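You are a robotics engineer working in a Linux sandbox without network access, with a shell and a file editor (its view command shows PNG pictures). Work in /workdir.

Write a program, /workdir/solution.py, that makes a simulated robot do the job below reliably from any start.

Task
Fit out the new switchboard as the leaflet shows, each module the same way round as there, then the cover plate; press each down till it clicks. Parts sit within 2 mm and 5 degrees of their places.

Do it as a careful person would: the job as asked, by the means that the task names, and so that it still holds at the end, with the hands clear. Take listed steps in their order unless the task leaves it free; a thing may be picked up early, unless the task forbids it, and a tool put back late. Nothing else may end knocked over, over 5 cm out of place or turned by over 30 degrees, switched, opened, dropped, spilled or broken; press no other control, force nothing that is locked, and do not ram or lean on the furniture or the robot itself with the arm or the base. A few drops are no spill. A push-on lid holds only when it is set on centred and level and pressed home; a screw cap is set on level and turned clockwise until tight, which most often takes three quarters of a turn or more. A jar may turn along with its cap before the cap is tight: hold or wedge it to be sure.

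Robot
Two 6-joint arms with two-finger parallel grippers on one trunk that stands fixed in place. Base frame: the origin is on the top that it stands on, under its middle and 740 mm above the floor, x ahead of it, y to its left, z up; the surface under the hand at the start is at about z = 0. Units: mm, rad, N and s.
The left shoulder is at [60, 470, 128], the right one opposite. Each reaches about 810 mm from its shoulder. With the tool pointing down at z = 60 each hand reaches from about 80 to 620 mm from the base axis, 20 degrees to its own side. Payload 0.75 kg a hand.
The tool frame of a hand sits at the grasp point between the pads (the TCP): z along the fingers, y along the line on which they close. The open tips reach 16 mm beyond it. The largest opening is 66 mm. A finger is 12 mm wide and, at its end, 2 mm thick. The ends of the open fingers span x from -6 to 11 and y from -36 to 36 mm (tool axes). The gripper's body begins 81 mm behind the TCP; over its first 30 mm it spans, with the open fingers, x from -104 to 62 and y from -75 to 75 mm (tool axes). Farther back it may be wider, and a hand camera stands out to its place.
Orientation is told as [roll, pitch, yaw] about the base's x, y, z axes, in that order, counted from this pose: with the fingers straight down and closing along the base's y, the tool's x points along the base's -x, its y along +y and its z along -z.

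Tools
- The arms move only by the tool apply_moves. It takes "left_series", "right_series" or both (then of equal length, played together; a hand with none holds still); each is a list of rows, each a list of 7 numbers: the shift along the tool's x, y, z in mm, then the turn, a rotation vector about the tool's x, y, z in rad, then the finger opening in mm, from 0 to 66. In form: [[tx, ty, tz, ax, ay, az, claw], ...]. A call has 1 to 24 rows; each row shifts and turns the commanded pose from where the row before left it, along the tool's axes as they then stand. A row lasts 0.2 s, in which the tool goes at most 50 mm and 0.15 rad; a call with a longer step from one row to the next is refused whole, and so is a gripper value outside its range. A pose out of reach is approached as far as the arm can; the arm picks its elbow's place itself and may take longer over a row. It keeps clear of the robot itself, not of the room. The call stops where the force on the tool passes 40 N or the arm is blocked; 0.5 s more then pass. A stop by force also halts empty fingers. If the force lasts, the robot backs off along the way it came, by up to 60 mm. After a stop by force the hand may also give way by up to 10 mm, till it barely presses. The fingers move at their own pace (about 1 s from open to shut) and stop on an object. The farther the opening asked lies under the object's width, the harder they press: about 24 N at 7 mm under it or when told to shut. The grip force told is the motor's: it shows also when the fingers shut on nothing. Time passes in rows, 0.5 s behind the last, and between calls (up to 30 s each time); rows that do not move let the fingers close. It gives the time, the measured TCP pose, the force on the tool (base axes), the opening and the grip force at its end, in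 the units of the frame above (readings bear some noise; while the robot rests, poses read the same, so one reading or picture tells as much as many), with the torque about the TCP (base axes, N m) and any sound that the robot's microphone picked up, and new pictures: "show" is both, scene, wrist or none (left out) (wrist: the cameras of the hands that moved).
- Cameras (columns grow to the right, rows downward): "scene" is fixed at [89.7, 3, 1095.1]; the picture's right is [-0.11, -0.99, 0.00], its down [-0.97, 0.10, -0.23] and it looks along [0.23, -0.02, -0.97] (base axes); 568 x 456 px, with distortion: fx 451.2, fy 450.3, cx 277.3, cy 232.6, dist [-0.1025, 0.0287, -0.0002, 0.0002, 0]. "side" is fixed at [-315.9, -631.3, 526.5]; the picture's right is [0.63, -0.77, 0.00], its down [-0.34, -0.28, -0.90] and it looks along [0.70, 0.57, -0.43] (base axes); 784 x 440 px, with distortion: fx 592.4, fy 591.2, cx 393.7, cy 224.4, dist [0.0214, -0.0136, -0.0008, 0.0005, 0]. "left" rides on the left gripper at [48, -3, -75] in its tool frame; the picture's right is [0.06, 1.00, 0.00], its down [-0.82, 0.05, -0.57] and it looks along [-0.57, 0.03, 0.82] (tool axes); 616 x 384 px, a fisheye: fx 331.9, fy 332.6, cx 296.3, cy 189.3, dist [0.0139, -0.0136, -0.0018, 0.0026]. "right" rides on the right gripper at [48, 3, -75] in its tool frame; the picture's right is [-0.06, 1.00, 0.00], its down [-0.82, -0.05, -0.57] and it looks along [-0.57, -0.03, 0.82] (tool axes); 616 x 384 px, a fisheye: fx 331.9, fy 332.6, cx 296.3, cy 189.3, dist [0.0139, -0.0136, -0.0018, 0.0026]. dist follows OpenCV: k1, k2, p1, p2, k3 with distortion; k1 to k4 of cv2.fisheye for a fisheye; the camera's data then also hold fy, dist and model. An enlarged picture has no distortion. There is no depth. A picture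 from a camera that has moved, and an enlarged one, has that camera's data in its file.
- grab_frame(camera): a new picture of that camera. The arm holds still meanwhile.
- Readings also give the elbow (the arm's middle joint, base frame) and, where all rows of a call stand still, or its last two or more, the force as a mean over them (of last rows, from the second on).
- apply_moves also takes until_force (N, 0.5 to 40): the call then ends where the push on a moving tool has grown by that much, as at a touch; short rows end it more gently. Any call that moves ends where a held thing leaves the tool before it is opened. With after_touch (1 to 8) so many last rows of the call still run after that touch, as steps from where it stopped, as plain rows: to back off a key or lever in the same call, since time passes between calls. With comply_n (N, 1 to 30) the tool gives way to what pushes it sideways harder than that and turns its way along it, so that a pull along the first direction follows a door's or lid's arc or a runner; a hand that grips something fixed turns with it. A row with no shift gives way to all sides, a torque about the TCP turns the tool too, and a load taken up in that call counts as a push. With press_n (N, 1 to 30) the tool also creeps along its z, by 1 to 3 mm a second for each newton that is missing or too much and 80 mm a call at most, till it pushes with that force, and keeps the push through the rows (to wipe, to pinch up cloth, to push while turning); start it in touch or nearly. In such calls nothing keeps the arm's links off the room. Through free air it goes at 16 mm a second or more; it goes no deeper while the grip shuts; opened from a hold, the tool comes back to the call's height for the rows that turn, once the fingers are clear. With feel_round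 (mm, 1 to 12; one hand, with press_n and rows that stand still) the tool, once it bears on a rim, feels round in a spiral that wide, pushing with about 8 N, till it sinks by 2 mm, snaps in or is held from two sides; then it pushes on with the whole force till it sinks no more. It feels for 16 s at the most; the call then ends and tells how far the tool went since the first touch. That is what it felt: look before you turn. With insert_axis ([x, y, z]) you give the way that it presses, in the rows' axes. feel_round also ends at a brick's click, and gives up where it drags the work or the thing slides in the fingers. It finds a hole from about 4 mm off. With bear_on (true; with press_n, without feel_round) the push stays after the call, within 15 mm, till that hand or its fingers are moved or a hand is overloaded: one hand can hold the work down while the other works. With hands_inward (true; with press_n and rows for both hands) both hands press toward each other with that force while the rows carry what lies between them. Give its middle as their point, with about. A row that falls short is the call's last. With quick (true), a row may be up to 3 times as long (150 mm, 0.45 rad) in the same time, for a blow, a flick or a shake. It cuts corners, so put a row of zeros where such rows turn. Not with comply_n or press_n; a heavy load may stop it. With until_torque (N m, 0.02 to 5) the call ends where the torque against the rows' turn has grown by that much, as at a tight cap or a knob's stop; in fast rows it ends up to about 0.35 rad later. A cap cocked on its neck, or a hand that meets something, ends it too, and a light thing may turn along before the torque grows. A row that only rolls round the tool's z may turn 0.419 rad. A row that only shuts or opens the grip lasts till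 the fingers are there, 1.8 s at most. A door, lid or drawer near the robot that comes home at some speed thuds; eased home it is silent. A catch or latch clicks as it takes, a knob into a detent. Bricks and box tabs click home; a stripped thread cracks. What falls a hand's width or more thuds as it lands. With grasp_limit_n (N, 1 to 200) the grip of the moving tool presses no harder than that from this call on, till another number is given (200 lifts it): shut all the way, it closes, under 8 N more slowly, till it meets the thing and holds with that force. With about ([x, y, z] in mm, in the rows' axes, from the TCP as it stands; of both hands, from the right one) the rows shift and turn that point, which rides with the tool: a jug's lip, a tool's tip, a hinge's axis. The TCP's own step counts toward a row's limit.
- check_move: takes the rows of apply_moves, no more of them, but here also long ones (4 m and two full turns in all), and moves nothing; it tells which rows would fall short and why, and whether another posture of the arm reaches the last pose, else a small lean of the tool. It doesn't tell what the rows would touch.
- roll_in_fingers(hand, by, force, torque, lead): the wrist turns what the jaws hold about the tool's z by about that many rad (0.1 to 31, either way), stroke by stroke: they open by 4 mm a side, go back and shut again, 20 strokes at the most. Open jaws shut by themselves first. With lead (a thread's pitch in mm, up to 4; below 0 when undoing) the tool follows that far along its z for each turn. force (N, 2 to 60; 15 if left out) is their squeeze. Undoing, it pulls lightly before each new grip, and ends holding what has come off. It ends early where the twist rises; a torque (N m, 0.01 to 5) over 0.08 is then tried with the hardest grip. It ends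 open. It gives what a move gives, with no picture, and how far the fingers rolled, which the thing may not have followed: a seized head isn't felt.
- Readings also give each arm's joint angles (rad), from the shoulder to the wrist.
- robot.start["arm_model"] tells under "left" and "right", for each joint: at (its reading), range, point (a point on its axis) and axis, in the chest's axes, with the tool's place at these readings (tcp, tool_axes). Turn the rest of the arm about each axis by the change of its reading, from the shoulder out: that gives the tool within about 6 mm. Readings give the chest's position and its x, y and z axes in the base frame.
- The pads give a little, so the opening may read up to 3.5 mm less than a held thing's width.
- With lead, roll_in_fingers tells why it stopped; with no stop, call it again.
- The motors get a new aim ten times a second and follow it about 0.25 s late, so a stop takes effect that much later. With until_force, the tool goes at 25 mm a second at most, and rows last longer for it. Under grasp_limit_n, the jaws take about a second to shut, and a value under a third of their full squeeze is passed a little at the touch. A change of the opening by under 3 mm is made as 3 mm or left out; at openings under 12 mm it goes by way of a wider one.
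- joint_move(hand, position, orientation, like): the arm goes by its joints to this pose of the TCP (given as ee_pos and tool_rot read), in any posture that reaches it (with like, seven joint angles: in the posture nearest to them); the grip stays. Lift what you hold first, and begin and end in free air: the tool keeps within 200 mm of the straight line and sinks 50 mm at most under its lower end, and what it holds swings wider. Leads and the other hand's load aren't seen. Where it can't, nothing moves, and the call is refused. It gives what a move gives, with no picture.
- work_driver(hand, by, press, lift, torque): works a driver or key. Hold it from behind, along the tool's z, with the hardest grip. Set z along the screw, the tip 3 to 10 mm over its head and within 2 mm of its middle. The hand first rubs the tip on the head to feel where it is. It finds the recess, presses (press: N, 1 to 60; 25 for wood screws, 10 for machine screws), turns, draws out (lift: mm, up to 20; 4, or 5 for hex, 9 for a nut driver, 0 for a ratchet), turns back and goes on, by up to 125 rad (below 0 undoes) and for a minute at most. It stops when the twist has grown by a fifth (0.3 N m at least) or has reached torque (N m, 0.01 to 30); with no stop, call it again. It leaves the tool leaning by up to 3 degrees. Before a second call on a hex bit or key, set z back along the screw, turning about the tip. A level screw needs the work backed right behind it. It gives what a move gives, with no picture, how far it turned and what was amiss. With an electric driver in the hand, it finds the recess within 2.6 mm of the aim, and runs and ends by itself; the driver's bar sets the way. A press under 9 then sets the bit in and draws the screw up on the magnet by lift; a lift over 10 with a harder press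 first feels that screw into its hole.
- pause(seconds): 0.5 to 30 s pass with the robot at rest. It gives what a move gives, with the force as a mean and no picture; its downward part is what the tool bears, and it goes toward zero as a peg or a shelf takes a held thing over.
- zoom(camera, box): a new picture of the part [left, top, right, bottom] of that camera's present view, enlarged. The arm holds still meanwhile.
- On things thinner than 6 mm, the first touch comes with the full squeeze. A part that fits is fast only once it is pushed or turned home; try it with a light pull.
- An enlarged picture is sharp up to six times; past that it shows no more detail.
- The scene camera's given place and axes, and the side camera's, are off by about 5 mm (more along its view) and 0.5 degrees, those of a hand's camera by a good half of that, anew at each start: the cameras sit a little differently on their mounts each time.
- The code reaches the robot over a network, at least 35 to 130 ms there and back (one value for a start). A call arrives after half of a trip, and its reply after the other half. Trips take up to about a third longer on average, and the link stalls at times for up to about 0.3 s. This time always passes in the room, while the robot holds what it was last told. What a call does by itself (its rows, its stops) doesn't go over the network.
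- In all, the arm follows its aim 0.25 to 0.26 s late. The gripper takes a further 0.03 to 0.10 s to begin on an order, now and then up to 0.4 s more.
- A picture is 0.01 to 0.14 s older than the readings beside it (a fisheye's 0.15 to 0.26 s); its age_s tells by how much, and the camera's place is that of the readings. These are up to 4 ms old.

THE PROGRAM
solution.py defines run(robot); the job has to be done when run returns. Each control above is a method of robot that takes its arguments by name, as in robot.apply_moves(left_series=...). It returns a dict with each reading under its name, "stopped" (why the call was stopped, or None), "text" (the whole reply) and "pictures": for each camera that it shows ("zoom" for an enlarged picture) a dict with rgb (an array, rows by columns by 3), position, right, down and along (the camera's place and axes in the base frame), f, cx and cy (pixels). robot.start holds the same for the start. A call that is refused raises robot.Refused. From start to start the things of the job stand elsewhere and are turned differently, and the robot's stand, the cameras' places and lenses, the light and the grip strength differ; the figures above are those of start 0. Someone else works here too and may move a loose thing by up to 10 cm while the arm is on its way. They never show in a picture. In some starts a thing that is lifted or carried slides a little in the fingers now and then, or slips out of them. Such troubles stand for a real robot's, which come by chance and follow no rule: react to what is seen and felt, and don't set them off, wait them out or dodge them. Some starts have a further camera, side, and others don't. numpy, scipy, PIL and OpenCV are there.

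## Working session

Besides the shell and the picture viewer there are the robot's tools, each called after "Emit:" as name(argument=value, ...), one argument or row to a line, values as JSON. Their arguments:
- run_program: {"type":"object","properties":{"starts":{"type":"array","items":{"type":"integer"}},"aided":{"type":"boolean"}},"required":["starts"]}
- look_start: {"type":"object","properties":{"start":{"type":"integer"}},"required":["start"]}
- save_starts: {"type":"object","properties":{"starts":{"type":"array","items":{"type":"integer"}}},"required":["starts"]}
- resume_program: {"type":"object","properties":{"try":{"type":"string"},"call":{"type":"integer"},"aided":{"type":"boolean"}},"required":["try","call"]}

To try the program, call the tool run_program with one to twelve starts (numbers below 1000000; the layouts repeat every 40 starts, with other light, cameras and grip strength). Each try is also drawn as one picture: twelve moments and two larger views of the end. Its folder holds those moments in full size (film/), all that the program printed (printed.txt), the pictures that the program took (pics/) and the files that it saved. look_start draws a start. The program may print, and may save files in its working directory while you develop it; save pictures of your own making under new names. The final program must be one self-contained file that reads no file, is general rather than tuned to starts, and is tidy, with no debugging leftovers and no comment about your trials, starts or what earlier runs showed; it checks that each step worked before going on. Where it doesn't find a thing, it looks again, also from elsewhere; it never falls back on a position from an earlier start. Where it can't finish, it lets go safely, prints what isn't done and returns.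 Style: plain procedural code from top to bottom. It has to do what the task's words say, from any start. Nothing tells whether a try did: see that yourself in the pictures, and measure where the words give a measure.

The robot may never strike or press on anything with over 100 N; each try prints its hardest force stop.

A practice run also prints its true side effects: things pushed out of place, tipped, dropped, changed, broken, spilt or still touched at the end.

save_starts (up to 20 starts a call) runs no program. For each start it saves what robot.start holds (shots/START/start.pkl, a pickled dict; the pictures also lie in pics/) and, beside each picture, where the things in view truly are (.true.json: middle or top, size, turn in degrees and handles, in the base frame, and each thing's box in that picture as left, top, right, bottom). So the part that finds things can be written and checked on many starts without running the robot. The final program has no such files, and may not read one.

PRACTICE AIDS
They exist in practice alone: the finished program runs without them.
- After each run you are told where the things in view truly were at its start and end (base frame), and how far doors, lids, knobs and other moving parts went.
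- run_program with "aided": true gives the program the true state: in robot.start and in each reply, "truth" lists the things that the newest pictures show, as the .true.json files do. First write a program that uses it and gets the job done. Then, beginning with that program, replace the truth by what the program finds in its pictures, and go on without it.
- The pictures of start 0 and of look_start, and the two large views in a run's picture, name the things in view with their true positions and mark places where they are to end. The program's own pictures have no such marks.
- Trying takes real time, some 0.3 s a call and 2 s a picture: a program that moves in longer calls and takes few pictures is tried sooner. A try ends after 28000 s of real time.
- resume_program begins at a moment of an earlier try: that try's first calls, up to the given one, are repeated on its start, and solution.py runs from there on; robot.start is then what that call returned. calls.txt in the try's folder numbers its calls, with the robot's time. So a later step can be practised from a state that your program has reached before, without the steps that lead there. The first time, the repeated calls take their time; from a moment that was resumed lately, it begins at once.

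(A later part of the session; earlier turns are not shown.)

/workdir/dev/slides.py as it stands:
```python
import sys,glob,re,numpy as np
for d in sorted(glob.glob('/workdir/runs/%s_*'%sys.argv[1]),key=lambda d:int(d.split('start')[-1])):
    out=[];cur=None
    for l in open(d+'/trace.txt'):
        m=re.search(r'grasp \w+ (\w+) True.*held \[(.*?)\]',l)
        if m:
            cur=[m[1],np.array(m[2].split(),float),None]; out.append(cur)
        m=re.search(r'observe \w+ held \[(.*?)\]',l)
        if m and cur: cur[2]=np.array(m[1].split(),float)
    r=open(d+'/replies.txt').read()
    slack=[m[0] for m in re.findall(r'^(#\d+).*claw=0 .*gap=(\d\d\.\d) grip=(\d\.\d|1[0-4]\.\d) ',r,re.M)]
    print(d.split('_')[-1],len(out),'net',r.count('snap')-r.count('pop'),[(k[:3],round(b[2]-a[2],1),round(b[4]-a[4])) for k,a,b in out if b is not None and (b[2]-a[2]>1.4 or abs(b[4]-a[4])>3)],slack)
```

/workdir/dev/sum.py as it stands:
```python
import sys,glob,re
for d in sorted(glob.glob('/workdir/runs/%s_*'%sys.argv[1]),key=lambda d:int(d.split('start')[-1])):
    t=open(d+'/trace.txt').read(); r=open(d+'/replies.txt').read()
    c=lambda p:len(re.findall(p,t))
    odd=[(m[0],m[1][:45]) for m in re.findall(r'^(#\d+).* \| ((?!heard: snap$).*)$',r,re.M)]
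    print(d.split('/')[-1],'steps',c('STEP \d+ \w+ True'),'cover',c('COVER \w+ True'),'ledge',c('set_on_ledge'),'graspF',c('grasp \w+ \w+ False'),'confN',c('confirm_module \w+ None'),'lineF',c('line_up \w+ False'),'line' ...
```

```bash
cd /workdir; cp -r src dev/src_021; python3 -W ignore dev/sum.py 021; python3 dev/slides.py 021; awk '/STEP 9/{p=1} p' runs/021_start35/trace.txt | cut -c1-260
```

```text
021_start23 steps 10 cover 1 ledge 0 graspF 0 confN 0 lineF 0 line 12 feed 10 press 11 calls 408 obsF 0 putback 0 []
021_start27 steps 10 cover 1 ledge 0 graspF 1 confN 0 lineF 0 line 12 feed 11 press 11 calls 470 obsF 0 putback 0 [('#193', 'stopped in row 4 (left hand): the held thing ')]
021_start31 steps 10 cover 1 ledge 2 graspF 1 confN 2 lineF 0 line 14 feed 10 press 11 calls 539 obsF 0 putback 0 []
021_start32 steps 10 cover 1 ledge 0 graspF 1 confN 0 lineF 0 line 12 feed 10 press 11 calls 447 obsF 0 putback 0 []
021_start33 steps 10 cover 1 ledge 5 graspF 1 confN 4 lineF 0 line 17 feed 10 press 11 calls 627 obsF 0 putback 0 []
021_start34 steps 10 cover 1 ledge 0 graspF 0 confN 0 lineF 0 line 12 feed 11 press 11 calls 423 obsF 0 putback 0 []
021_start35 steps 10 cover 0 ledge 0 graspF 0 confN 0 lineF 0 line 10 feed 10 press 10 calls 468 obsF 0 putback 0 []
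021_start36 steps 10 cover 1 ledge 2 graspF 0 confN 1 lineF 0 line 14 feed 11 press 11 calls 572 obsF 0 putback 0 []
021_start38 steps 10 cover 1 ledge 0 graspF 1 confN 0 lineF 0 line 12 feed 10 press 11 calls 441 obsF 0 putback 0 []
021_start45 steps 10 cover 1 ledge 5 graspF 0 confN 0 lineF 0 line 17 feed 10 press 11 calls 590 obsF 0 putback 0 []
021_start52 steps 10 cover 1 ledge 1 graspF 0 confN 0 lineF 0 line 13 feed 10 press 11 calls 450 obsF 0 putback 0 []
021_start53 steps 10 cover 1 ledge 0 graspF 0 confN 0 lineF 0 line 12 feed 10 press 11 calls 430 obsF 0 putback 0 []
start23 11 net 11 [] []
start27 12 net 11 [('cov', np.float64(5.6), 0)] []
start31 13 net 11 [] []
start32 11 net 11 [('whi', np.float64(1.4), -2), ('cov', np.float64(5.2), 0)] []
start33 16 net 11 [] []
start34 11 net 11 [('whi', np.float64(2.4), -1), ('whi', np.float64(1.8), 1), ('cov', np.float64(6.5), 0)] []
start35 10 net 10 [('whi', np.float64(1.5), -2)] []
start36 13 net 11 [('cov', np.float64(5.6), 0)] []
start38 11 net 11 [('whi', np.float64(1.9), -3), ('soc', np.float64(5.9), 3), ('cov', np.float64(5.3), -1)] []
start45 16 net 11 [('whi', np.float64(3.5), -1), ('fan', np.float64(5.1), -3), ('pil', np.float64(3.6), 2), ('soc', np.float64(6.3), 0), ('bla', np.float64(1.9), -2)] []
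start52 12 net 11 [('whi', np.float64(3.6), 0), ('whi', np.float64(2.0), -1), ('cov', np.float64(3.4), 0)] []
start53 11 net 11 [] []
#387 fit_module STEP 9 left True
#387 press_loose left left F=1.6
#392    find in 392 cover 1.00/m1.00/c0.18/481 [ 336.1 -333.8   16.6   -0.3    2.7   66.7] | 0.81/m0.81/c0.20/373 [ 334.1 -338.8   16.7   -0.4    2.6   66.8]
#392    find in 392 cover 0.49/m0.49/c0.10/213 [ 318.1 -323.3   44.3    5.8   -1.5   70.8] | 0.49/m0.49/c0.07/216 [ 309.6 -345.1   40.4    2.1    1.1   68.1]
#392    find in 392 cover 0.69/m0.69/c0.20/304 [ 322.2 -339.3   31.6    3.2    2.5   66.9]
#392    find in 392 cover 0.51/m0.51/c0.14/222 [ 317.5 -326.2   42.5   11.9    0.4   68.3]
#392    find in 392 cover 0.69/m0.69/c0.20/305 [ 322.5 -339.1   31.3    3.1    2.5   66.9]
#392    find in 392 cover 0.69/m0.69/c0.20/304 [ 322.4 -339.2   31.4    3.1    2.5   66.8]
#392    find in 392 cover 0.82/m0.82/c0.19/367 [ 335.  -334.2   17.8   -0.     2.5   66.8]
#392    find in 392 cover 1.00/m1.00/c0.18/481 [ 336.1 -333.8   16.6   -0.3    2.7   66.7]
#392    find in 392 cover 0.54/m0.54/c0.20/255 [ 332.3 -332.1   18.     5.     2.2   67. ]
#392    find in 392 cover 1.00/m1.00/c0.18/481 [ 336.1 -333.8   16.6   -0.3    2.7   66.7]
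#392    find in 392 cover 1.00/m1.00/c0.18/481 [ 336.1 -333.8   16.6   -0.3    2.7   66.7]
#392    find in 392 cover 1.00/m1.00/c0.18/481 [ 336.1 -333.8   16.6   -0.3    2.7   66.7]
#395    find in 395 cover 0.95/m0.95/c0.23/314 [ 338.  -333.5   16.5   -0.4    2.4   66.9] | 0.67/m0.67/c0.26/239 [ 344.4 -318.2   16.1   -0.4    2.5   66.8]
#398    find in 398 cover 1.00/m1.00/c0.00/294 [ 336.4 -335.1   16.2   -0.4    2.7   66.9] | 0.63/m0.63/c0.03/221 [ 326.5 -358.1   17.4   -0.4    2.7   66.9]
#402    find in 402 cover 1.00/m1.00/c0.08/335 [ 336.3 -334.9   15.9   -0.5    2.8   66.8] | 0.53/m0.53/c0.04/247 [ 278.3 -310.    15.3   -0.6    2.8   66.8]
#402    find in 402 cover 0.24/m0.24/c0.40/115 [ 168.9 -269.1   48.3    0.9   -1.6   76.4] | 0.35/m0.35/c0.18/181 [  98.  -257.1   49.3   -0.5    0.2   90.7]
#405    find in 405 cover 0.96/m0.95/c0.23/249 [ 333.4 -334.5   16.4   -0.3    2.9   66.8] | 0.67/m0.67/c0.24/186 [ 329.6 -342.1   17.9    0.1    2.6   67. ]
#408    find in 408 cover 1.00/m1.00/c0.00/292 [ 336.2 -334.9   16.5   -0.3    2.8   66.8] | 0.64/m0.64/c0.03/225 [ 327.  -356.2   17.6   -0.4    2.7   66.8]
#412    find in 412 cover 0.40/m0.40/c0.25/193 [  40.5 -198.1   16.2   -2.5   -3.7   84.7] | 0.40/m0.40/c0.22/207 [  37.8 -185.6   14.    -2.1   -3.5   85. ]
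#412    find in 412 cover 0.40/m0.40/c0.30/199 [  37.7 -190.    18.5   -5.4   -5.1   82.4]
#412    find in 412 cover 0.30/m0.30/c0.30/153 [  48.5 -189.3   16.5    1.5   -4.3   83.8]
#412    find in 412 cover 0.37/m0.37/c0.42/194 [  15.9 -183.2   12.6  -11.4   -3.2   85.5]
#412    find in 412 cover 0.31/m0.31/c0.34/157 [  37.8 -189.6   14.7   -2.7    2.4   94.5]
#412    find in 412 cover 0.40/m0.40/c0.22/203 [  40.8 -187.9   16.4   -2.4   -4.    84.2]
#412    find in 412 cover 0.40/m0.40/c0.41/205 [  12.7 -184.2   11.1  -11.4   -5.8   81.3]
#412    find in 412 cover 0.37/m0.37/c0.24/192 [  31.5 -184.3   14.2   -5.3   -2.9   86.1]
#412    find in 412 cover 0.55/m0.55/c0.45/280 [  34.1 -186.6   18.7  -18.2    1.9   90.7]
#412    find in 412 cover 0.39/m0.39/c0.45/201 [  21.7 -188.9   16.7  -11.9   -1.    88.9]
#412    find in 412 cover 0.36/m0.36/c0.40/190 [  11.7 -180.7   10.   -10.6   -8.3   77.3]
#412    find in 412 cover 0.54/m0.54/c0.45/286 [  33.  -184.4   17.9  -18.     4.1   93.5]
#412    find in 412 cover 0.40/m0.40/c0.44/202 [  24.3 -190.4   18.5  -12.1   -1.3   88.4]
#412    find in 412 cover 0.56/m0.56/c0.45/278 [  47.8 -191.6   24.7  -23.3   -1.6   84.4]
#412    find in 412 cover 0.59/m0.59/c0.46/282 [  33.3 -198.1   18.6  -17.6    8.    98.9]
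#412    find in 412 cover 0.26/m0.26/c0.34/123 [  48.8 -197.2   22.   -18.    -3.8   90.3]
#415    find in 415 cover 0.03/m0.01/c0.86/2 [  94.8 -221.    41.5  -16.8   10.5  102.8] | 0.05/m0.01/c0.82/2 [  87.  -174.9   35.9  -16.6    9.7  104.2]
#418    find in 418 cover 1.00/m1.00/c0.21/404 [ 334.4 -335.2   15.3   -0.4    2.8   66.8] | 0.09/m0.09/c0.87/33 [ 228.1 -535.7   15.5   -0.7   -1.    67. ]
#422    find in 422 cover 1.00/m1.00/c0.03/300 [ 336.  -334.7   16.2   -0.3    2.7   66.9] | 0.65/m0.65/c0.04/228 [ 327.  -355.8   17.3   -0.3    2.7   66.9]
#425    find in 425 cover 0.17/m0.13/c0.45/35 [ 140.1 -250.8   14.9   -0.2   -0.3   79.5] | 0.22/m0.22/c0.03/76 [ 255.4 -302.5   18.9    1.9    1.    72.4]
#425    find in 425 cover 0.35/m0.25/c0.55/65 [ 131.3 -224.1   50.2    0.4    0.1   77.5] | 0.38/m0.38/c0.00/199 [ 536.7 -139.6   50.9   -0.1    0.7   76.5]
#425    find in 425 cover 0.35/m0.25/c0.52/66 [ 131.5 -223.8   50.2    0.5   -0.4   77.7]
#425    find in 425 cover 0.35/m0.26/c0.59/68 [ 134.6 -222.1   49.6    7.     0.2   77.5]
#425    find in 425 cover 0.35/m0.25/c0.45/66 [ 134.  -221.8   50.6   -7.5    0.2   77.5]
#425    find in 425 cover 0.20/m0.15/c0.51/38 [ 133.9 -221.8   51.4    0.1    5.4   77.4]
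#425    find in 425 cover 0.20/m0.15/c0.56/38 [ 132.8 -226.8   51.4   -0.3   -5.9   81.2]
#425    find in 425 cover 0.35/m0.26/c0.59/68 [ 134.6 -222.    49.3    6.8    0.3   77.4]
#425    find in 425 cover 0.17/m0.14/c0.47/36 [ 140.4 -226.3   48.9   14.2    0.6   79. ]
#425    find in 425 cover 0.35/m0.25/c0.55/65 [ 131.3 -224.5   49.6   -0.     0.8   77.3]
#425    find in 425 cover 0.19/m0.15/c0.48/38 [ 136.7 -222.5   51.4    7.6    5.    77.5]
#425    find in 425 cover 0.37/m0.27/c0.52/70 [ 133.2 -229.4   48.7    6.8   -5.9   79.6]
#425    find in 425 cover 0.35/m0.26/c0.59/68 [ 134.6 -222.    49.3    6.8    0.3   77.4]
#425    find in 425 cover 0.17/m0.14/c0.47/36 [ 140.4 -226.3   48.9   14.2    0.6   79. ]
#425    find in 425 cover 0.35/m0.25/c0.55/65 [ 131.3 -224.5   49.6   -0.     0.8   77.3]
#425    find in 425 cover 0.19/m0.15/c0.48/38 [ 136.7 -222.5   51.4    7.6    5.    77.5]
#425    find in 425 cover 0.37/m0.27/c0.52/70 [ 133.2 -229.4   48.7    6.8   -5.9   79.6]
#428    find in 428 cover 0.11/m0.11/c0.59/35 [ 169.1 -187.5   11.9   -1.4    2.2   74.4] | 0.29/m0.29/c0.17/139 [156.1 -80.1   9.9   2.8   2.   89.3]
#428    find in 428 cover 0.26/m0.26/c0.74/78 [ 181.4 -192.2   50.2    0.2   -1.2   77. ] | 0.39/m0.39/c0.00/132 [343.9  -3.4  49.9  -1.8  -2.5  12.3]
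#428    find in 428 cover 0.26/m0.26/c0.72/78 [ 182.1 -193.6   51.5   -0.4   -0.6   77.3]
#428    find in 428 cover 0.25/m0.25/c0.56/74 [ 175.2 -195.3   47.3    6.3    2.4   78.6]
#428    find in 428 cover 0.17/m0.17/c0.71/51 [ 188.5 -198.9   49.5   -9.4   -0.1   76.7]
#428    find in 428 cover 0.26/m0.26/c0.59/77 [ 180.  -198.3   49.4   -0.1    5.8   80.2]
#428    find in 428 cover 0.26/m0.26/c0.65/79 [ 180.4 -194.7   49.2    0.2   -4.6   75.4]
#428    find in 428 cover 0.26/m0.26/c0.72/78 [ 182.1 -193.6   51.5   -0.4   -0.6   77.3]
#428    find in 428 cover 0.25/m0.25/c0.56/74 [ 175.2 -195.3   47.3    6.3    2.4   78.6]
#428    find in 428 cover 0.17/m0.17/c0.71/51 [ 188.5 -198.9   49.5   -9.4   -0.1   76.7]
#428    find in 428 cover 0.26/m0.26/c0.59/77 [ 180.  -198.3   49.4   -0.1    5.8   80.2]
#428    find in 428 cover 0.26/m0.26/c0.65/79 [ 180.4 -194.7   49.2    0.2   -4.6   75.4]
#428    find in 428 cover 0.26/m0.26/c0.72/78 [ 182.1 -193.6   51.5   -0.4   -0.6   77.3]
#428    find in 428 cover 0.25/m0.25/c0.56/74 [ 175.2 -195.3   47.3    6.3    2.4   78.6]
#428    find in 428 cover 0.17/m0.17/c0.71/51 [ 188.5 -198.9   49.5   -9.4   -0.1   76.7]
#428    find in 428 cover 0.26/m0.26/c0.59/77 [ 180.  -198.3   49.4   -0.1    5.8   80.2]
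#428    find in 428 cover 0.26/m0.26/c0.65/79 [ 180.4 -194.7   49.2    0.2   -4.6   75.4]
#431    find in 431 cover 0.27/m0.27/c0.59/71 [ 141.7 -216.8   18.7   -1.9   -0.7   77.8] | 0.28/m0.28/c0.41/73 [ 144.5 -205.5   17.9   -2.4   -0.5   77.7]
#431    find in 431 cover 0.28/m0.28/c0.43/73 [ 144.8 -202.1   18.9   -2.2   -1.    77.9]
#431    find in 431 cover 0.25/m0.25/c0.38/70 [ 148.7 -195.5   19.4    3.8    0.3   77.3]
#431    find in 431 cover 0.28/m0.27/c0.44/70 [ 143.5 -201.8   17.7   -8.9   -1.4   78.1]
#431    find in 431 cover 0.27/m0.26/c0.39/69 [ 147.1 -192.2   17.8   -3.5    4.6   75.5]
#431    find in 431 cover 0.29/m0.29/c0.50/76 [ 140.5 -214.5   21.6   -3.3   -6.4   80.3]
#431    find in 431 cover 0.28/m0.28/c0.43/73 [ 144.8 -202.1   18.9   -2.2   -1.    77.9]
#431    find in 431 cover 0.25/m0.25/c0.38/70 [ 148.7 -195.5   19.4    3.8    0.3   77.3]
#431    find in 431 cover 0.28/m0.27/c0.44/70 [ 143.5 -201.8   17.7   -8.9   -1.4   78.1]
#431    find in 431 cover 0.27/m0.26/c0.39/69 [ 147.1 -192.2   17.8   -3.5    4.6   75.5]
#431    find in 431 cover 0.29/m0.29/c0.50/76 [ 140.5 -214.5   21.6   -3.3   -6.4   80.3]
#431    find in 431 cover 0.28/m0.28/c0.43/73 [ 144.8 -202.1   18.9   -2.2   -1.    77.9]
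#431    find in 431 cover 0.25/m0.25/c0.38/70 [ 148.7 -195.5   19.4    3.8    0.3   77.3]
#431    find in 431 cover 0.28/m0.27/c0.44/70 [ 143.5 -201.8   17.7   -8.9   -1.4   78.1]
#431    find in 431 cover 0.27/m0.26/c0.39/69 [ 147.1 -192.2   17.8   -3.5    4.6   75.5]
#431    find in 431 cover 0.29/m0.29/c0.50/76 [ 140.5 -214.5   21.6   -3.3   -6.4   80.3]
#431    find in 431 cover 0.35/m0.35/c0.00/166 [342.6   4.5  45.7   0.9  -0.8  13.5] | 0.34/m0.34/c0.00/163 [302.4  -5.1  43.1  -0.   -3.5  13.2]
#431    find in 431 cover 0.34/m0.34/c0.00/163 [342.2   4.   46.6   0.2  -0.7  13.3]
#431    find in 431 cover 0.19/m0.19/c0.00/96 [347.    2.3  39.2   3.7  -2.7  14.3]
#431    find in 431 cover 0.24/m0.24/c0.00/117 [343.8   3.4  45.5  -2.5  -2.   12.6]
#431    find in 431 cover 0.28/m0.28/c0.00/134 [334.9   1.5  50.5   2.9   5.9  14.5]
#431    find in 431 cover 0.23/m0.23/c0.00/111 [345.4   3.9  48.3   3.6  -5.7  14. ]
#431    find in 431 cover 0.34/m0.34/c0.00/163 [342.2   4.   46.6   0.2  -0.7  13.3]
#431    find in 431 cover 0.19/m0.19/c0.00/96 [347.    2.3  39.2   3.7  -2.7  14.3]
#431    find in 431 cover 0.24/m0.24/c0.00/117 [343.8   3.4  45.5  -2.5  -2.   12.6]
#431    find in 431 cover 0.28/m0.28/c0.00/134 [334.9   1.5  50.5   2.9   5.9  14.5]
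#431    find in 431 cover 0.23/m0.23/c0.00/111 [345.4   3.9  48.3   3.6  -5.7  14. ]
#431    find in 431 cover 0.34/m0.34/c0.00/163 [342.2   4.   46.6   0.2  -0.7  13.3]
#431    find in 431 cover 0.19/m0.19/c0.00/96 [347.    2.3  39.2   3.7  -2.7  14.3]
#431    find in 431 cover 0.24/m0.24/c0.00/117 [343.8   3.4  45.5  -2.5  -2.   12.6]
#431    find in 431 cover 0.28/m0.28/c0.00/134 [334.9   1.5  50.5   2.9   5.9  14.5]
#431    find in 431 cover 0.23/m0.23/c0.00/111 [345.4   3.9  48.3   3.6  -5.7  14. ]
#434    find in 434 cover 0.19/m0.19/c0.18/95 [157.5  26.7  14.7  -2.2  -5.4  81.1] | 0.33/m0.33/c0.01/151 [206.4 -12.5  10.9  -2.9  -0.8 102.8]
#434    find in 434 cover 0.34/m0.27/c0.75/71 [ 182.1 -172.    52.2    1.4   -0.9   77.2] | 0.29/m0.29/c0.11/149 [131.9  27.1  46.3   0.5   0.2  85.3]
#434    find in 434 cover 0.31/m0.26/c0.75/68 [ 185.  -164.8   53.7    0.1   -1.9   76.8]
#434    find in 434 cover 0.36/m0.27/c0.72/71 [ 177.6 -179.3   54.8    9.    -2.3   76.7]
#434    find in 434 cover 0.30/m0.25/c0.60/65 [ 191.4 -161.8   50.    -9.7   -0.    77.5]
#434    find in 434 cover 0.27/m0.24/c0.62/62 [ 186.9 -154.    52.9    0.5    3.9   78.9]
#434    find in 434 cover 0.35/m0.29/c0.72/76 [ 183.3 -168.9   50.1   -0.5   -6.8   75. ]
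#434    find in 434 cover 0.34/m0.28/c0.77/73 [ 180.6 -169.    56.4    8.8   -3.1   76.4]
#434    find in 434 cover 0.45/m0.26/c0.82/68 [ 170.3 -203.5   55.7   15.6   -2.6   76.6]
#434    find in 434 cover 0.31/m0.28/c0.62/72 [ 187.1 -158.2   54.5   -0.4   -4.    76. ]
#434    find in 434 cover 0.33/m0.24/c0.72/64 [ 179.4 -174.3   53.5    6.4    4.4   79.1]
#434    find in 434 cover 0.35/m0.29/c0.76/76 [ 181.4 -167.5   55.8    7.2   -5.8   75.4]
#434    find in 434 cover 0.45/m0.26/c0.82/68 [ 170.7 -203.3   56.4   15.5   -2.6   76.6]
#434    find in 434 cover 0.46/m0.27/c0.78/69 [ 169.  -206.    56.7   22.3   -2.8   76.5]
#434    find in 434 cover 0.36/m0.27/c0.73/71 [ 178.4 -178.4   55.7    8.4   -2.6   76.6]
#434    find in 434 cover 0.35/m0.26/c0.76/68 [ 176.  -179.2   55.4   14.1    3.3   78.7]
#434    find in 434 cover 0.47/m0.28/c0.85/73 [ 169.  -206.8   54.2   16.    -7.4   74.8]
#438    find in 438 cover 0.07/m0.05/c0.42/12 [116.9 205.3  14.9   0.    0.1  84.7] | 0.08/m0.05/c0.35/12 [115.6 187.7  15.3  -0.1   0.1  84.9]
#438    find in 438 cover 0.07/m0.04/c0.45/10 [109.8 210.3  50.1  -0.    0.1  84.9] | 0.10/m0.06/c0.39/14 [111.4 220.4  49.8   0.    0.2  85.8]
#441    find in 441 cover 0.10/m0.05/c0.28/14 [106.1  78.7  14.8   0.    0.   84.1] | 0.10/m0.05/c0.27/13 [104.5  68.6  15.1  -0.    0.1  84.7]
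#441    find in 441 cover 0.11/m0.04/c0.30/11 [100.   83.8  49.6   0.1   0.1  84.5] | 0.15/m0.08/c0.22/21 [135.2  46.3  49.6   0.1   0.1 102.7]
< truncated lines 152-182 >
...]
#444    find in 444 cover 0.36/m0.27/c0.12/70 [243.1 323.4  55.4   3.9 -11.9  83.8]
#447    find in 447 cover 0.15/m0.08/c0.31/22 [120.5 272.8  15.1  -0.    0.2  85.9] | 0.21/m0.21/c0.10/57 [180.8 238.3  19.8  -3.9   2.3  85.1]
#447    find in 447 cover 0.30/m0.23/c0.00/59 [222.7 263.1  69.9  -1.2   0.3  85.7] | 0.09/m0.05/c0.20/13 [119.3 312.7  49.1   0.7   0.   91.3]
#447    find in 447 cover 0.37/m0.33/c0.05/87 [224.  283.9  70.    1.4  -2.3  87.6]
#447    find in 447 cover 0.19/m0.19/c0.11/50 [237.1 284.6  66.8   4.4   6.1  84.7]
#447    find in 447 cover 0.38/m0.29/c0.05/75 [248.4 276.2  70.4  -2.3  -1.4  87.8]
#447    find in 447 cover 0.34/m0.28/c0.02/73 [222.4 281.1  73.1   2.    2.   85.5]
#447    find in 447 cover 0.39/m0.34/c0.06/90 [223.6 283.   70.7   2.2  -3.7  87.9]
#447    find in 447 cover 0.37/m0.33/c0.09/85 [222.6 285.4  72.9   4.5  -3.7  87.8]
#447    find in 447 cover 0.17/m0.15/c0.07/38 [234.5 285.1  72.4   7.4  -4.7  86.6]
#447    find in 447 cover 0.29/m0.23/c0.09/60 [247.1 279.9  72.8  -1.   -3.5  88.9]
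#447    find in 447 cover 0.37/m0.33/c0.08/86 [223.1 285.4  71.8   3.5  -2.5  87.6]
#447    find in 447 cover 0.06/m0.06/c0.08/15 [225.8 273.2  69.    2.2  -8.   77.2]
#447    find in 447 cover 0.37/m0.33/c0.09/85 [222.6 285.4  72.9   4.5  -3.7  87.8]
#447    find in 447 cover 0.17/m0.15/c0.07/38 [234.5 285.1  72.4   7.4  -4.7  86.6]
#447    find in 447 cover 0.29/m0.23/c0.09/60 [247.1 279.9  72.8  -1.   -3.5  88.9]
#447    find in 447 cover 0.37/m0.33/c0.08/86 [223.1 285.4  71.8   3.5  -2.5  87.6]
#447    find in 447 cover 0.06/m0.06/c0.08/15 [225.8 273.2  69.    2.2  -8.   77.2]
#450    find in 450 cover 0.29/m0.29/c0.12/83 [360.7 213.5  18.5   7.8  -2.3  85.7] | 0.30/m0.30/c0.00/100 [374.2  51.   14.9   1.5  -1.1  12.4]
#450    find in 450 cover 0.36/m0.36/c0.18/105 [359.5 210.   16.4  13.6  -4.5  85.2]
#450    find in 450 cover 0.35/m0.35/c0.18/100 [360.1 211.6  18.6  13.9  -4.3  85.2]
#450    find in 450 cover 0.31/m0.31/c0.13/90 [360.6 213.1  18.4   9.   -3.2  85.5]
#450    find in 450 cover 0.30/m0.30/c0.10/86 [360.4 213.7  18.5  12.5   0.2  86.4]
#450    find in 450 cover 0.35/m0.35/c0.20/102 [359.9 208.6  18.2  12.8  -6.5  84.6]
#450    find in 450 cover 0.36/m0.36/c0.19/104 [359.5 209.5  16.8  13.7  -5.   85. ]
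#450    find in 450 cover 0.31/m0.31/c0.19/93 [356.8 206.    9.6  17.2  -3.5  85.4]
#450    find in 450 cover 0.33/m0.33/c0.17/98 [360.5 208.7  19.7  10.4  -6.9  84.5]
#450    find in 450 cover 0.36/m0.36/c0.08/99 [360.2 218.1  17.   13.3   1.7  86.8]
#450    find in 450 cover 0.33/m0.33/c0.10/103 [357.5 202.4  10.5  13.1  -7.5  84.3]
#450    find in 450 cover 0.36/m0.36/c0.21/105 [359.4 209.   16.5  13.8  -5.4  84.9]
#450    find in 450 cover 0.32/m0.32/c0.19/94 [357.2 205.6  11.   17.1  -4.5  85.1]
#450    find in 450 cover 0.34/m0.34/c0.16/100 [360.7 208.8  20.3  10.3  -7.1  84.5]
#450    find in 450 cover 0.35/m0.35/c0.07/97 [360.4 218.1  17.9  13.2   1.2  86.6]
#450    find in 450 cover 0.33/m0.33/c0.10/101 [357.5 202.4  10.6  13.1  -7.6  84.3]
#450    find in 450 cover 0.52/m0.49/c0.00/128 [391.5  33.   59.4   0.4  -0.9 101.4] | 0.30/m0.29/c0.20/76 [368.7 230.9  46.6  -0.8   0.6  86.5]
#450    find in 450 cover 0.51/m0.48/c0.00/125 [391.2  35.2  61.4   0.5  -1.4 101.3]
#450    find in 450 cover 0.45/m0.39/c0.00/102 [393.4  21.7  63.9   7.3   0.5 101.6]
#450    find in 450 cover 0.36/m0.34/c0.00/88 [389.6  36.2  63.1  -3.4  -1.4 104.4]
#450    find in 450 cover 0.39/m0.38/c0.00/99 [388.   48.4  57.8  -0.3  10.5 103.1]
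#450    find in 450 cover 0.52/m0.47/c0.00/124 [393.2  23.2  59.6   1.3  -6.8 100.5]
#450    find in 450 cover 0.51/m0.48/c0.00/125 [391.2  35.2  61.4   0.5  -1.4 101.3]
#450    find in 450 cover 0.45/m0.39/c0.00/102 [393.4  21.7  63.9   7.3   0.5 101.6]
#450    find in 450 cover 0.36/m0.34/c0.00/88 [389.6  36.2  63.1  -3.4  -1.4 104.4]
#450    find in 450 cover 0.39/m0.38/c0.00/99 [388.   48.4  57.8  -0.3  10.5 103.1]
#450    find in 450 cover 0.52/m0.47/c0.00/124 [393.2  23.2  59.6   1.3  -6.8 100.5]
#450    find in 450 cover 0.51/m0.48/c0.00/125 [391.2  35.2  61.4   0.5  -1.4 101.3]
#450    find in 450 cover 0.45/m0.39/c0.00/102 [393.4  21.7  63.9   7.3   0.5 101.6]
#450    find in 450 cover 0.36/m0.34/c0.00/88 [389.6  36.2  63.1  -3.4  -1.4 104.4]
#450    find in 450 cover 0.39/m0.38/c0.00/99 [388.   48.4  57.8  -0.3  10.5 103.1]
#450    find in 450 cover 0.52/m0.47/c0.00/124 [393.2  23.2  59.6   1.3  -6.8 100.5]
#453    find in 453 cover 0.62/m0.19/c0.60/50 [197.2 353.5  16.6  -0.    0.6  -3.6] | 0.45/m0.20/c0.60/52 [234.8 328.8  19.4   1.6  -1.3  86.2]
#453    find in 453 cover 0.58/m0.19/c0.58/49 [197.5 365.9  15.3   0.    1.1  -3.6]
#453    find in 453 cover 0.59/m0.19/c0.62/48 [198.1 367.2  17.7   6.    1.   -4.6]
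#453    find in 453 cover 0.53/m0.18/c0.59/46 [198.2 365.9  16.4  -6.1   0.2  -2.5]
#453    find in 453 cover 0.55/m0.20/c0.51/52 [195.3 368.   15.7  -0.2   8.3  -3.6]
#453    find in 453 cover 0.61/m0.19/c0.66/49 [202.8 363.2  18.   -0.4  -7.2  -3.5]
#453    find in 453 cover 0.62/m0.19/c0.68/49 [202.1 362.7  16.3  -0.8  -6.8  -3.3]
#453    find in 453 cover 0.46/m0.18/c0.58/46 [205.1 389.3  21.2   4.4  -7.2  -4.9]
#453    find in 453 cover 0.60/m0.16/c0.23/43 [202.7 343.2  21.7  -8.5  -7.6  -0.9]
#453    find in 453 cover 0.59/m0.18/c0.61/48 [198.8 366.8  18.8  -0.5  -0.2  -3.5]
#453    find in 453 cover 0.05/m0.02/c0.50/5 [215.7 373.9  19.2  -0.1 -12.8  -5.7]
#453    find in 453 cover 0.60/m0.19/c0.70/49 [201.5 362.3  14.6  -1.2  -6.3  -3.2]
#453    find in 453 cover 0.64/m0.19/c0.69/49 [202.3 362.7  17.5   5.4  -6.5  -5.2]
#453    find in 453 cover 0.55/m0.17/c0.23/44 [201.9 342.1  19.9  -8.6  -7.1  -1. ]
#453    find in 453 cover 0.59/m0.18/c0.63/48 [198.2 366.3  17.2  -0.7   0.3  -3.5]
#453    find in 453 cover 0.05/m0.02/c0.52/5 [214.5 373.6  17.9  -0.5 -12.2  -5.8]
#453    find in 453 cover 0.70/m0.19/c0.63/50 [204.2 362.1  50.6  -1.2   0.1  -3.4] | 0.71/m0.22/c0.57/57 [204.8 373.2  50.4  -0.7   0.2  -3.5]
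#453    find in 453 cover 0.71/m0.22/c0.56/56 [205.  373.2  50.8  -1.1   0.   -3.4]
#453    find in 453 cover 0.72/m0.22/c0.62/58 [204.4 373.3  49.8   2.6   0.9  -4. ]
#453    find in 453 cover 0.69/m0.22/c0.60/56 [204.9 372.9  50.1  -4.8  -0.1  -2.7]
#453    find in 453 cover 0.70/m0.23/c0.66/61 [202.1 374.8  48.   -2.2   6.5  -3.4]
#453    find in 453 cover 0.66/m0.18/c0.60/48 [208.  371.2  50.8   0.4  -5.2  -3.7]
#453    find in 453 cover 0.48/m0.19/c0.47/50 [205.2 394.2  48.1   0.6   1.4  -3.7]
#453    find in 453 cover 0.71/m0.22/c0.64/56 [203.9 373.7  48.9   8.1   1.8  -4.8]
#453    find in 453 cover 0.71/m0.21/c0.53/56 [205.4 373.4  51.7  -2.1  -0.4  -3.2]
#453    find in 453 cover 0.70/m0.23/c0.57/61 [201.7 375.   47.1   0.3   7.1  -3.6]
#453    find in 453 cover 0.67/m0.19/c0.60/49 [207.3 370.7  49.4   2.   -4.6  -4.1]
#453    find in 453 cover 0.48/m0.19/c0.47/50 [205.2 394.2  48.1   0.6   1.4  -3.7]
#453    find in 453 cover 0.71/m0.22/c0.64/56 [203.9 373.7  48.9   8.1   1.8  -4.8]
#453    find in 453 cover 0.71/m0.21/c0.53/56 [205.4 373.4  51.7  -2.1  -0.4  -3.2]
#453    find in 453 cover 0.70/m0.23/c0.57/61 [201.7 375.   47.1   0.3   7.1  -3.6]
#453    find in 453 cover 0.67/m0.19/c0.60/49 [207.3 370.7  49.4   2.   -4.6  -4.1]
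#456    find in 456 cover 0.23/m0.23/c0.05/70 [222.5 -32.1  14.5   0.1   2.  101.3] | 0.23/m0.23/c0.03/70 [228.9 -58.3   9.3  -0.    0.9 101.6]
#456    find in 456 cover 0.23/m0.17/c0.21/44 [155.6 -56.2  52.4  -1.4  -0.8 101.8] | 0.25/m0.24/c0.09/62 [209.2  -0.1  49.1  -0.1   0.1 101.7]
#459    find in 459 cover 0.53/m0.35/c0.06/92 [363.8 203.9  28.7   4.4   0.4  86.4] | 0.53/m0.28/c0.00/73 [374.4 202.1  10.7   1.5   0.5  86.3]
#459    find in 459 cover 0.53/m0.35/c0.11/92 [364.6 204.   31.6   4.6  -0.8  86.1]
#459    find in 459 cover 0.52/m0.34/c0.10/89 [363.4 203.8  27.    8.6   2.6  87. ]
#459    find in 459 cover 0.52/m0.34/c0.12/90 [366.1 204.2  38.4   0.6   1.4  86.7]
#459    find in 459 cover 0.54/m0.35/c0.05/92 [364.3 203.7  30.6   5.    5.1  87.7]
#459    find in 459 cover 0.54/m0.35/c0.23/92 [365.  204.   33.    4.7  -1.6  86. ]
#459    find in 459 cover 0.51/m0.33/c0.12/85 [365.9 204.2  36.6   2.7   1.5  86.8]
#459    find in 459 cover 0.52/m0.34/c0.11/89 [364.7 204.   31.6   6.3   0.6  86.5]
#459    find in 459 cover 0.53/m0.35/c0.27/90 [366.5 204.3  39.6   0.7   0.5  86.5]
#459    find in 459 cover 0.54/m0.35/c0.10/91 [365.1 204.   33.4   4.    3.6  87.3]
#459    find in 459 cover 0.53/m0.35/c0.26/91 [364.7 203.8  31.9   6.1  -4.3  85.3]
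#459    find in 459 cover 0.54/m0.35/c0.25/90 [367.4 204.4  44.   -1.1   0.4  86.4]
#459    find in 459 cover 0.51/m0.33/c0.27/86 [366.  204.2  37.2   2.9   1.4  86.7]
#459    find in 459 cover 0.54/m0.35/c0.24/91 [368.2 204.6  48.3  -3.4   1.8  86.8]
#459    find in 459 cover 0.52/m0.34/c0.12/88 [367.7 204.4  45.5  -1.5   4.6  87.5]
#459    find in 459 cover 0.55/m0.35/c0.30/92 [366.6 204.   39.8   1.4  -2.8  85.6]
#459    find in 459 cover 0.42/m0.42/c0.00/111 [339.7  -0.4  52.8  -8.2   0.3  11.2] | 0.36/m0.33/c0.00/87 [322.   62.   45.3   2.    2.7  10.7]
#459    find in 459 cover 0.41/m0.41/c0.00/110 [339.9  -1.1  51.4  -9.2   0.4  11.2]
#459    find in 459 cover 0.38/m0.38/c0.00/100 [338.9   1.6  56.8  -5.6   0.3  11.3]
#459    find in 459 cover 0.41/m0.41/c0.00/114 [341.   -4.9  43.6 -16.    0.3  11.4]
#459    find in 459 cover 0.42/m0.42/c0.00/113 [339.9  -1.3  51.1  -9.5   0.5  11.2]
#459    find in 459 cover 0.37/m0.37/c0.00/101 [336.7  -1.7  50.1 -11.6  -3.8  15.2]
#459    find in 459 cover 0.42/m0.42/c0.00/114 [340.1  -1.6  50.4  -9.9   0.4  11.2]
#459    find in 459 cover 0.41/m0.41/c0.00/110 [339.7  -0.6  52.4  -8.5   0.3  11.2]
#459    find in 459 cover 0.43/m0.43/c0.00/119 [341.1  -5.   43.4 -16.2   0.3  11.4]
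#459    find in 459 cover 0.43/m0.43/c0.00/115 [340.1  -1.6  50.5  -9.9   0.5  11.2]
#459    find in 459 cover 0.36/m0.36/c0.00/97 [337.2  -0.9  51.2 -10.9  -4.7  16. ]
#459    find in 459 cover 0.40/m0.40/c0.00/110 [335.9  -6.1  43.3 -16.4   0.2  11.4]
#459    find in 459 cover 0.44/m0.44/c0.00/118 [340.3  -2.2  49.2 -10.9   0.4  11.3]
#459    find in 459 cover 0.44/m0.44/c0.00/124 [342.7  -6.4  37.6 -28.    0.1  11.4]
#459    find in 459 cover 0.40/m0.40/c0.00/109 [335.9  -6.1  43.3 -16.3   0.3  11.4]
#459    find in 459 cover 0.44/m0.44/c0.00/122 [341.9  -4.9  43.2 -16.3   0.   11.6]
#462    find in 462 cover 0.13/m0.11/c0.22/30 [ 149.6 -153.7   15.3   -0.3   -0.5   78.6] | 0.27/m0.26/c0.06/69 [ 204.7 -178.1   16.8   -1.3    1.2   75.2]
#462    find in 462 cover 0.31/m0.25/c0.12/65 [ 195.7 -162.6   44.     3.2   -0.6   76. ] | 0.27/m0.18/c0.05/47 [ 255.2 -177.7   44.2    4.5    0.6   73. ]
#462    find in 462 cover 0.32/m0.26/c0.12/67 [ 196.1 -164.6   41.9    3.7    1.3   75.1]
#462    find in 462 cover 0.29/m0.25/c0.11/65 [ 195.6 -161.2   44.6    6.8   -2.6   76.9]
#462    find in 462 cover 0.29/m0.21/c0.09/56 [ 196.7 -161.3   43.4   -3.6   -0.7   76.1]
#462    find in 462 cover 0.18/m0.14/c0.09/35 [ 191.5 -167.9   46.     2.7    7.8   70. ]
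#462    find in 462 cover 0.32/m0.27/c0.07/71 [ 197.6 -161.4   40.8    1.7   -5.5   78.2]
#462    find in 462 cover 0.29/m0.24/c0.09/61 [ 196.5 -163.2   41.8    4.7    2.2   74.7]
#462    find in 462 cover 0.28/m0.27/c0.00/70 [ 202.7 -164.6   39.6   11.8    6.1   72.9]
#462    find in 462 cover 0.30/m0.24/c0.12/64 [ 196.9 -165.6   39.8    2.7    1.6   75. ]
#462    find in 462 cover 0.25/m0.20/c0.00/52 [ 194.6 -169.7   42.4    4.6    7.5   72.3]
#462    find in 462 cover 0.32/m0.27/c0.10/70 [ 197.1 -164.7   39.9    3.1   -1.3   76.3]
#462    find in 462 cover 0.29/m0.24/c0.09/61 [ 196.5 -163.2   41.8    4.7    2.2   74.7]
#462    find in 462 cover 0.28/m0.27/c0.00/70 [ 202.7 -164.6   39.6   11.8    6.1   72.9]
#462    find in 462 cover 0.30/m0.24/c0.12/64 [ 196.9 -165.6   39.8    2.7    1.6   75. ]
#462    find in 462 cover 0.25/m0.20/c0.00/52 [ 194.6 -169.7   42.4    4.6    7.5   72.3]
#462    find in 462 cover 0.32/m0.27/c0.10/70 [ 197.1 -164.7   39.9    3.1   -1.3   76.3]
#465    find in 465 cover 0.43/m0.43/c0.00/127 [ 337.3 -190.4   16.3    1.5   -0.4  165.5] | 0.41/m0.41/c0.00/128 [ 343.8 -196.1   12.1    2.8    5.2  169.6]
#465    find in 465 cover 0.28/m0.28/c0.00/85 [ 338.3 -185.9   19.2    2.     0.1  162.3]
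#465    find in 465 cover 0.19/m0.19/c0.00/56 [ 335.3 -194.2   15.5    7.7    3.1  162.5]
#465    find in 465 cover 0.34/m0.34/c0.00/91 [ 332.5 -206.    15.5   -6.4    3.   168.1]
#465    find in 465 cover 0.30/m0.30/c0.00/90 [ 337.1 -189.    13.7    1.8    4.1  164.8]
#465    find in 465 cover 0.23/m0.23/c0.00/70 [ 338.5 -194.9   12.9    0.7    1.   162.8]
#465    find in 465 cover 0.28/m0.28/c0.00/85 [ 338.3 -185.9   19.2    2.     0.1  162.3]
#465    find in 465 cover 0.19/m0.19/c0.00/56 [ 335.3 -194.2   15.5    7.7    3.1  162.5]
#465    find in 465 cover 0.34/m0.34/c0.00/91 [ 332.5 -206.    15.5   -6.4    3.   168.1]
#465    find in 465 cover 0.30/m0.30/c0.00/90 [ 337.1 -189.    13.7    1.8    4.1  164.8]
#465    find in 465 cover 0.23/m0.23/c0.00/70 [ 338.5 -194.9   12.9    0.7    1.   162.8]
#465    find in 465 cover 0.28/m0.28/c0.00/85 [ 338.3 -185.9   19.2    2.     0.1  162.3]
#465    find in 465 cover 0.19/m0.19/c0.00/56 [ 335.3 -194.2   15.5    7.7    3.1  162.5]
#465    find in 465 cover 0.34/m0.34/c0.00/91 [ 332.5 -206.    15.5   -6.4    3.   168.1]
#465    find in 465 cover 0.30/m0.30/c0.00/90 [ 337.1 -189.    13.7    1.8    4.1  164.8]
#465    find in 465 cover 0.23/m0.23/c0.00/70 [ 338.5 -194.9   12.9    0.7    1.   162.8]
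#465    find in 465 cover 0.40/m0.36/c0.00/94 [292.8 -10.2  40.   -3.3   0.2  11.6] | 0.36/m0.33/c0.00/86 [358.8   5.4  43.9  -2.2  -1.8  13.3]
#465    find in 465 cover 0.40/m0.36/c0.00/95 [293.  -10.2  39.2  -2.8  -1.   11.7]
#465    find in 465 cover 0.34/m0.31/c0.00/80 [317.2  -5.3  37.9   2.3  -1.5  11.4]
#465    find in 465 cover 0.31/m0.27/c0.00/70 [316.5  -5.3  39.9  -3.4   0.6  11.6]
#465    find in 465 cover 0.32/m0.28/c0.00/72 [316.4  -5.3  39.9  -3.5   1.6  11.6]
#465    find in 465 cover 0.40/m0.36/c0.00/95 [293.  -10.2  39.2  -2.8  -1.   11.7]
#465    find in 465 cover 0.40/m0.36/c0.00/95 [293.  -10.2  39.2  -2.8  -1.   11.7]
#465    find in 465 cover 0.34/m0.31/c0.00/80 [317.2  -5.3  37.9   2.3  -1.5  11.4]
#465    find in 465 cover 0.31/m0.27/c0.00/70 [316.5  -5.3  39.9  -3.4   0.6  11.6]
#465    find in 465 cover 0.32/m0.28/c0.00/72 [316.4  -5.3  39.9  -3.5   1.6  11.6]
#465    find in 465 cover 0.40/m0.36/c0.00/95 [293.  -10.2  39.2  -2.8  -1.   11.7]
#465    find in 465 cover 0.40/m0.36/c0.00/95 [293.  -10.2  39.2  -2.8  -1.   11.7]
#465    find in 465 cover 0.34/m0.31/c0.00/80 [317.2  -5.3  37.9   2.3  -1.5  11.4]
#465    find in 465 cover 0.31/m0.27/c0.00/70 [316.5  -5.3  39.9  -3.4   0.6  11.6]
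#465    find in 465 cover 0.32/m0.28/c0.00/72 [316.4  -5.3  39.9  -3.5   1.6  11.6]
#465    find in 465 cover 0.40/m0.36/c0.00/95 [293.  -10.2  39.2  -2.8  -1.   11.7]
#466 fit_cover COVER right False
```

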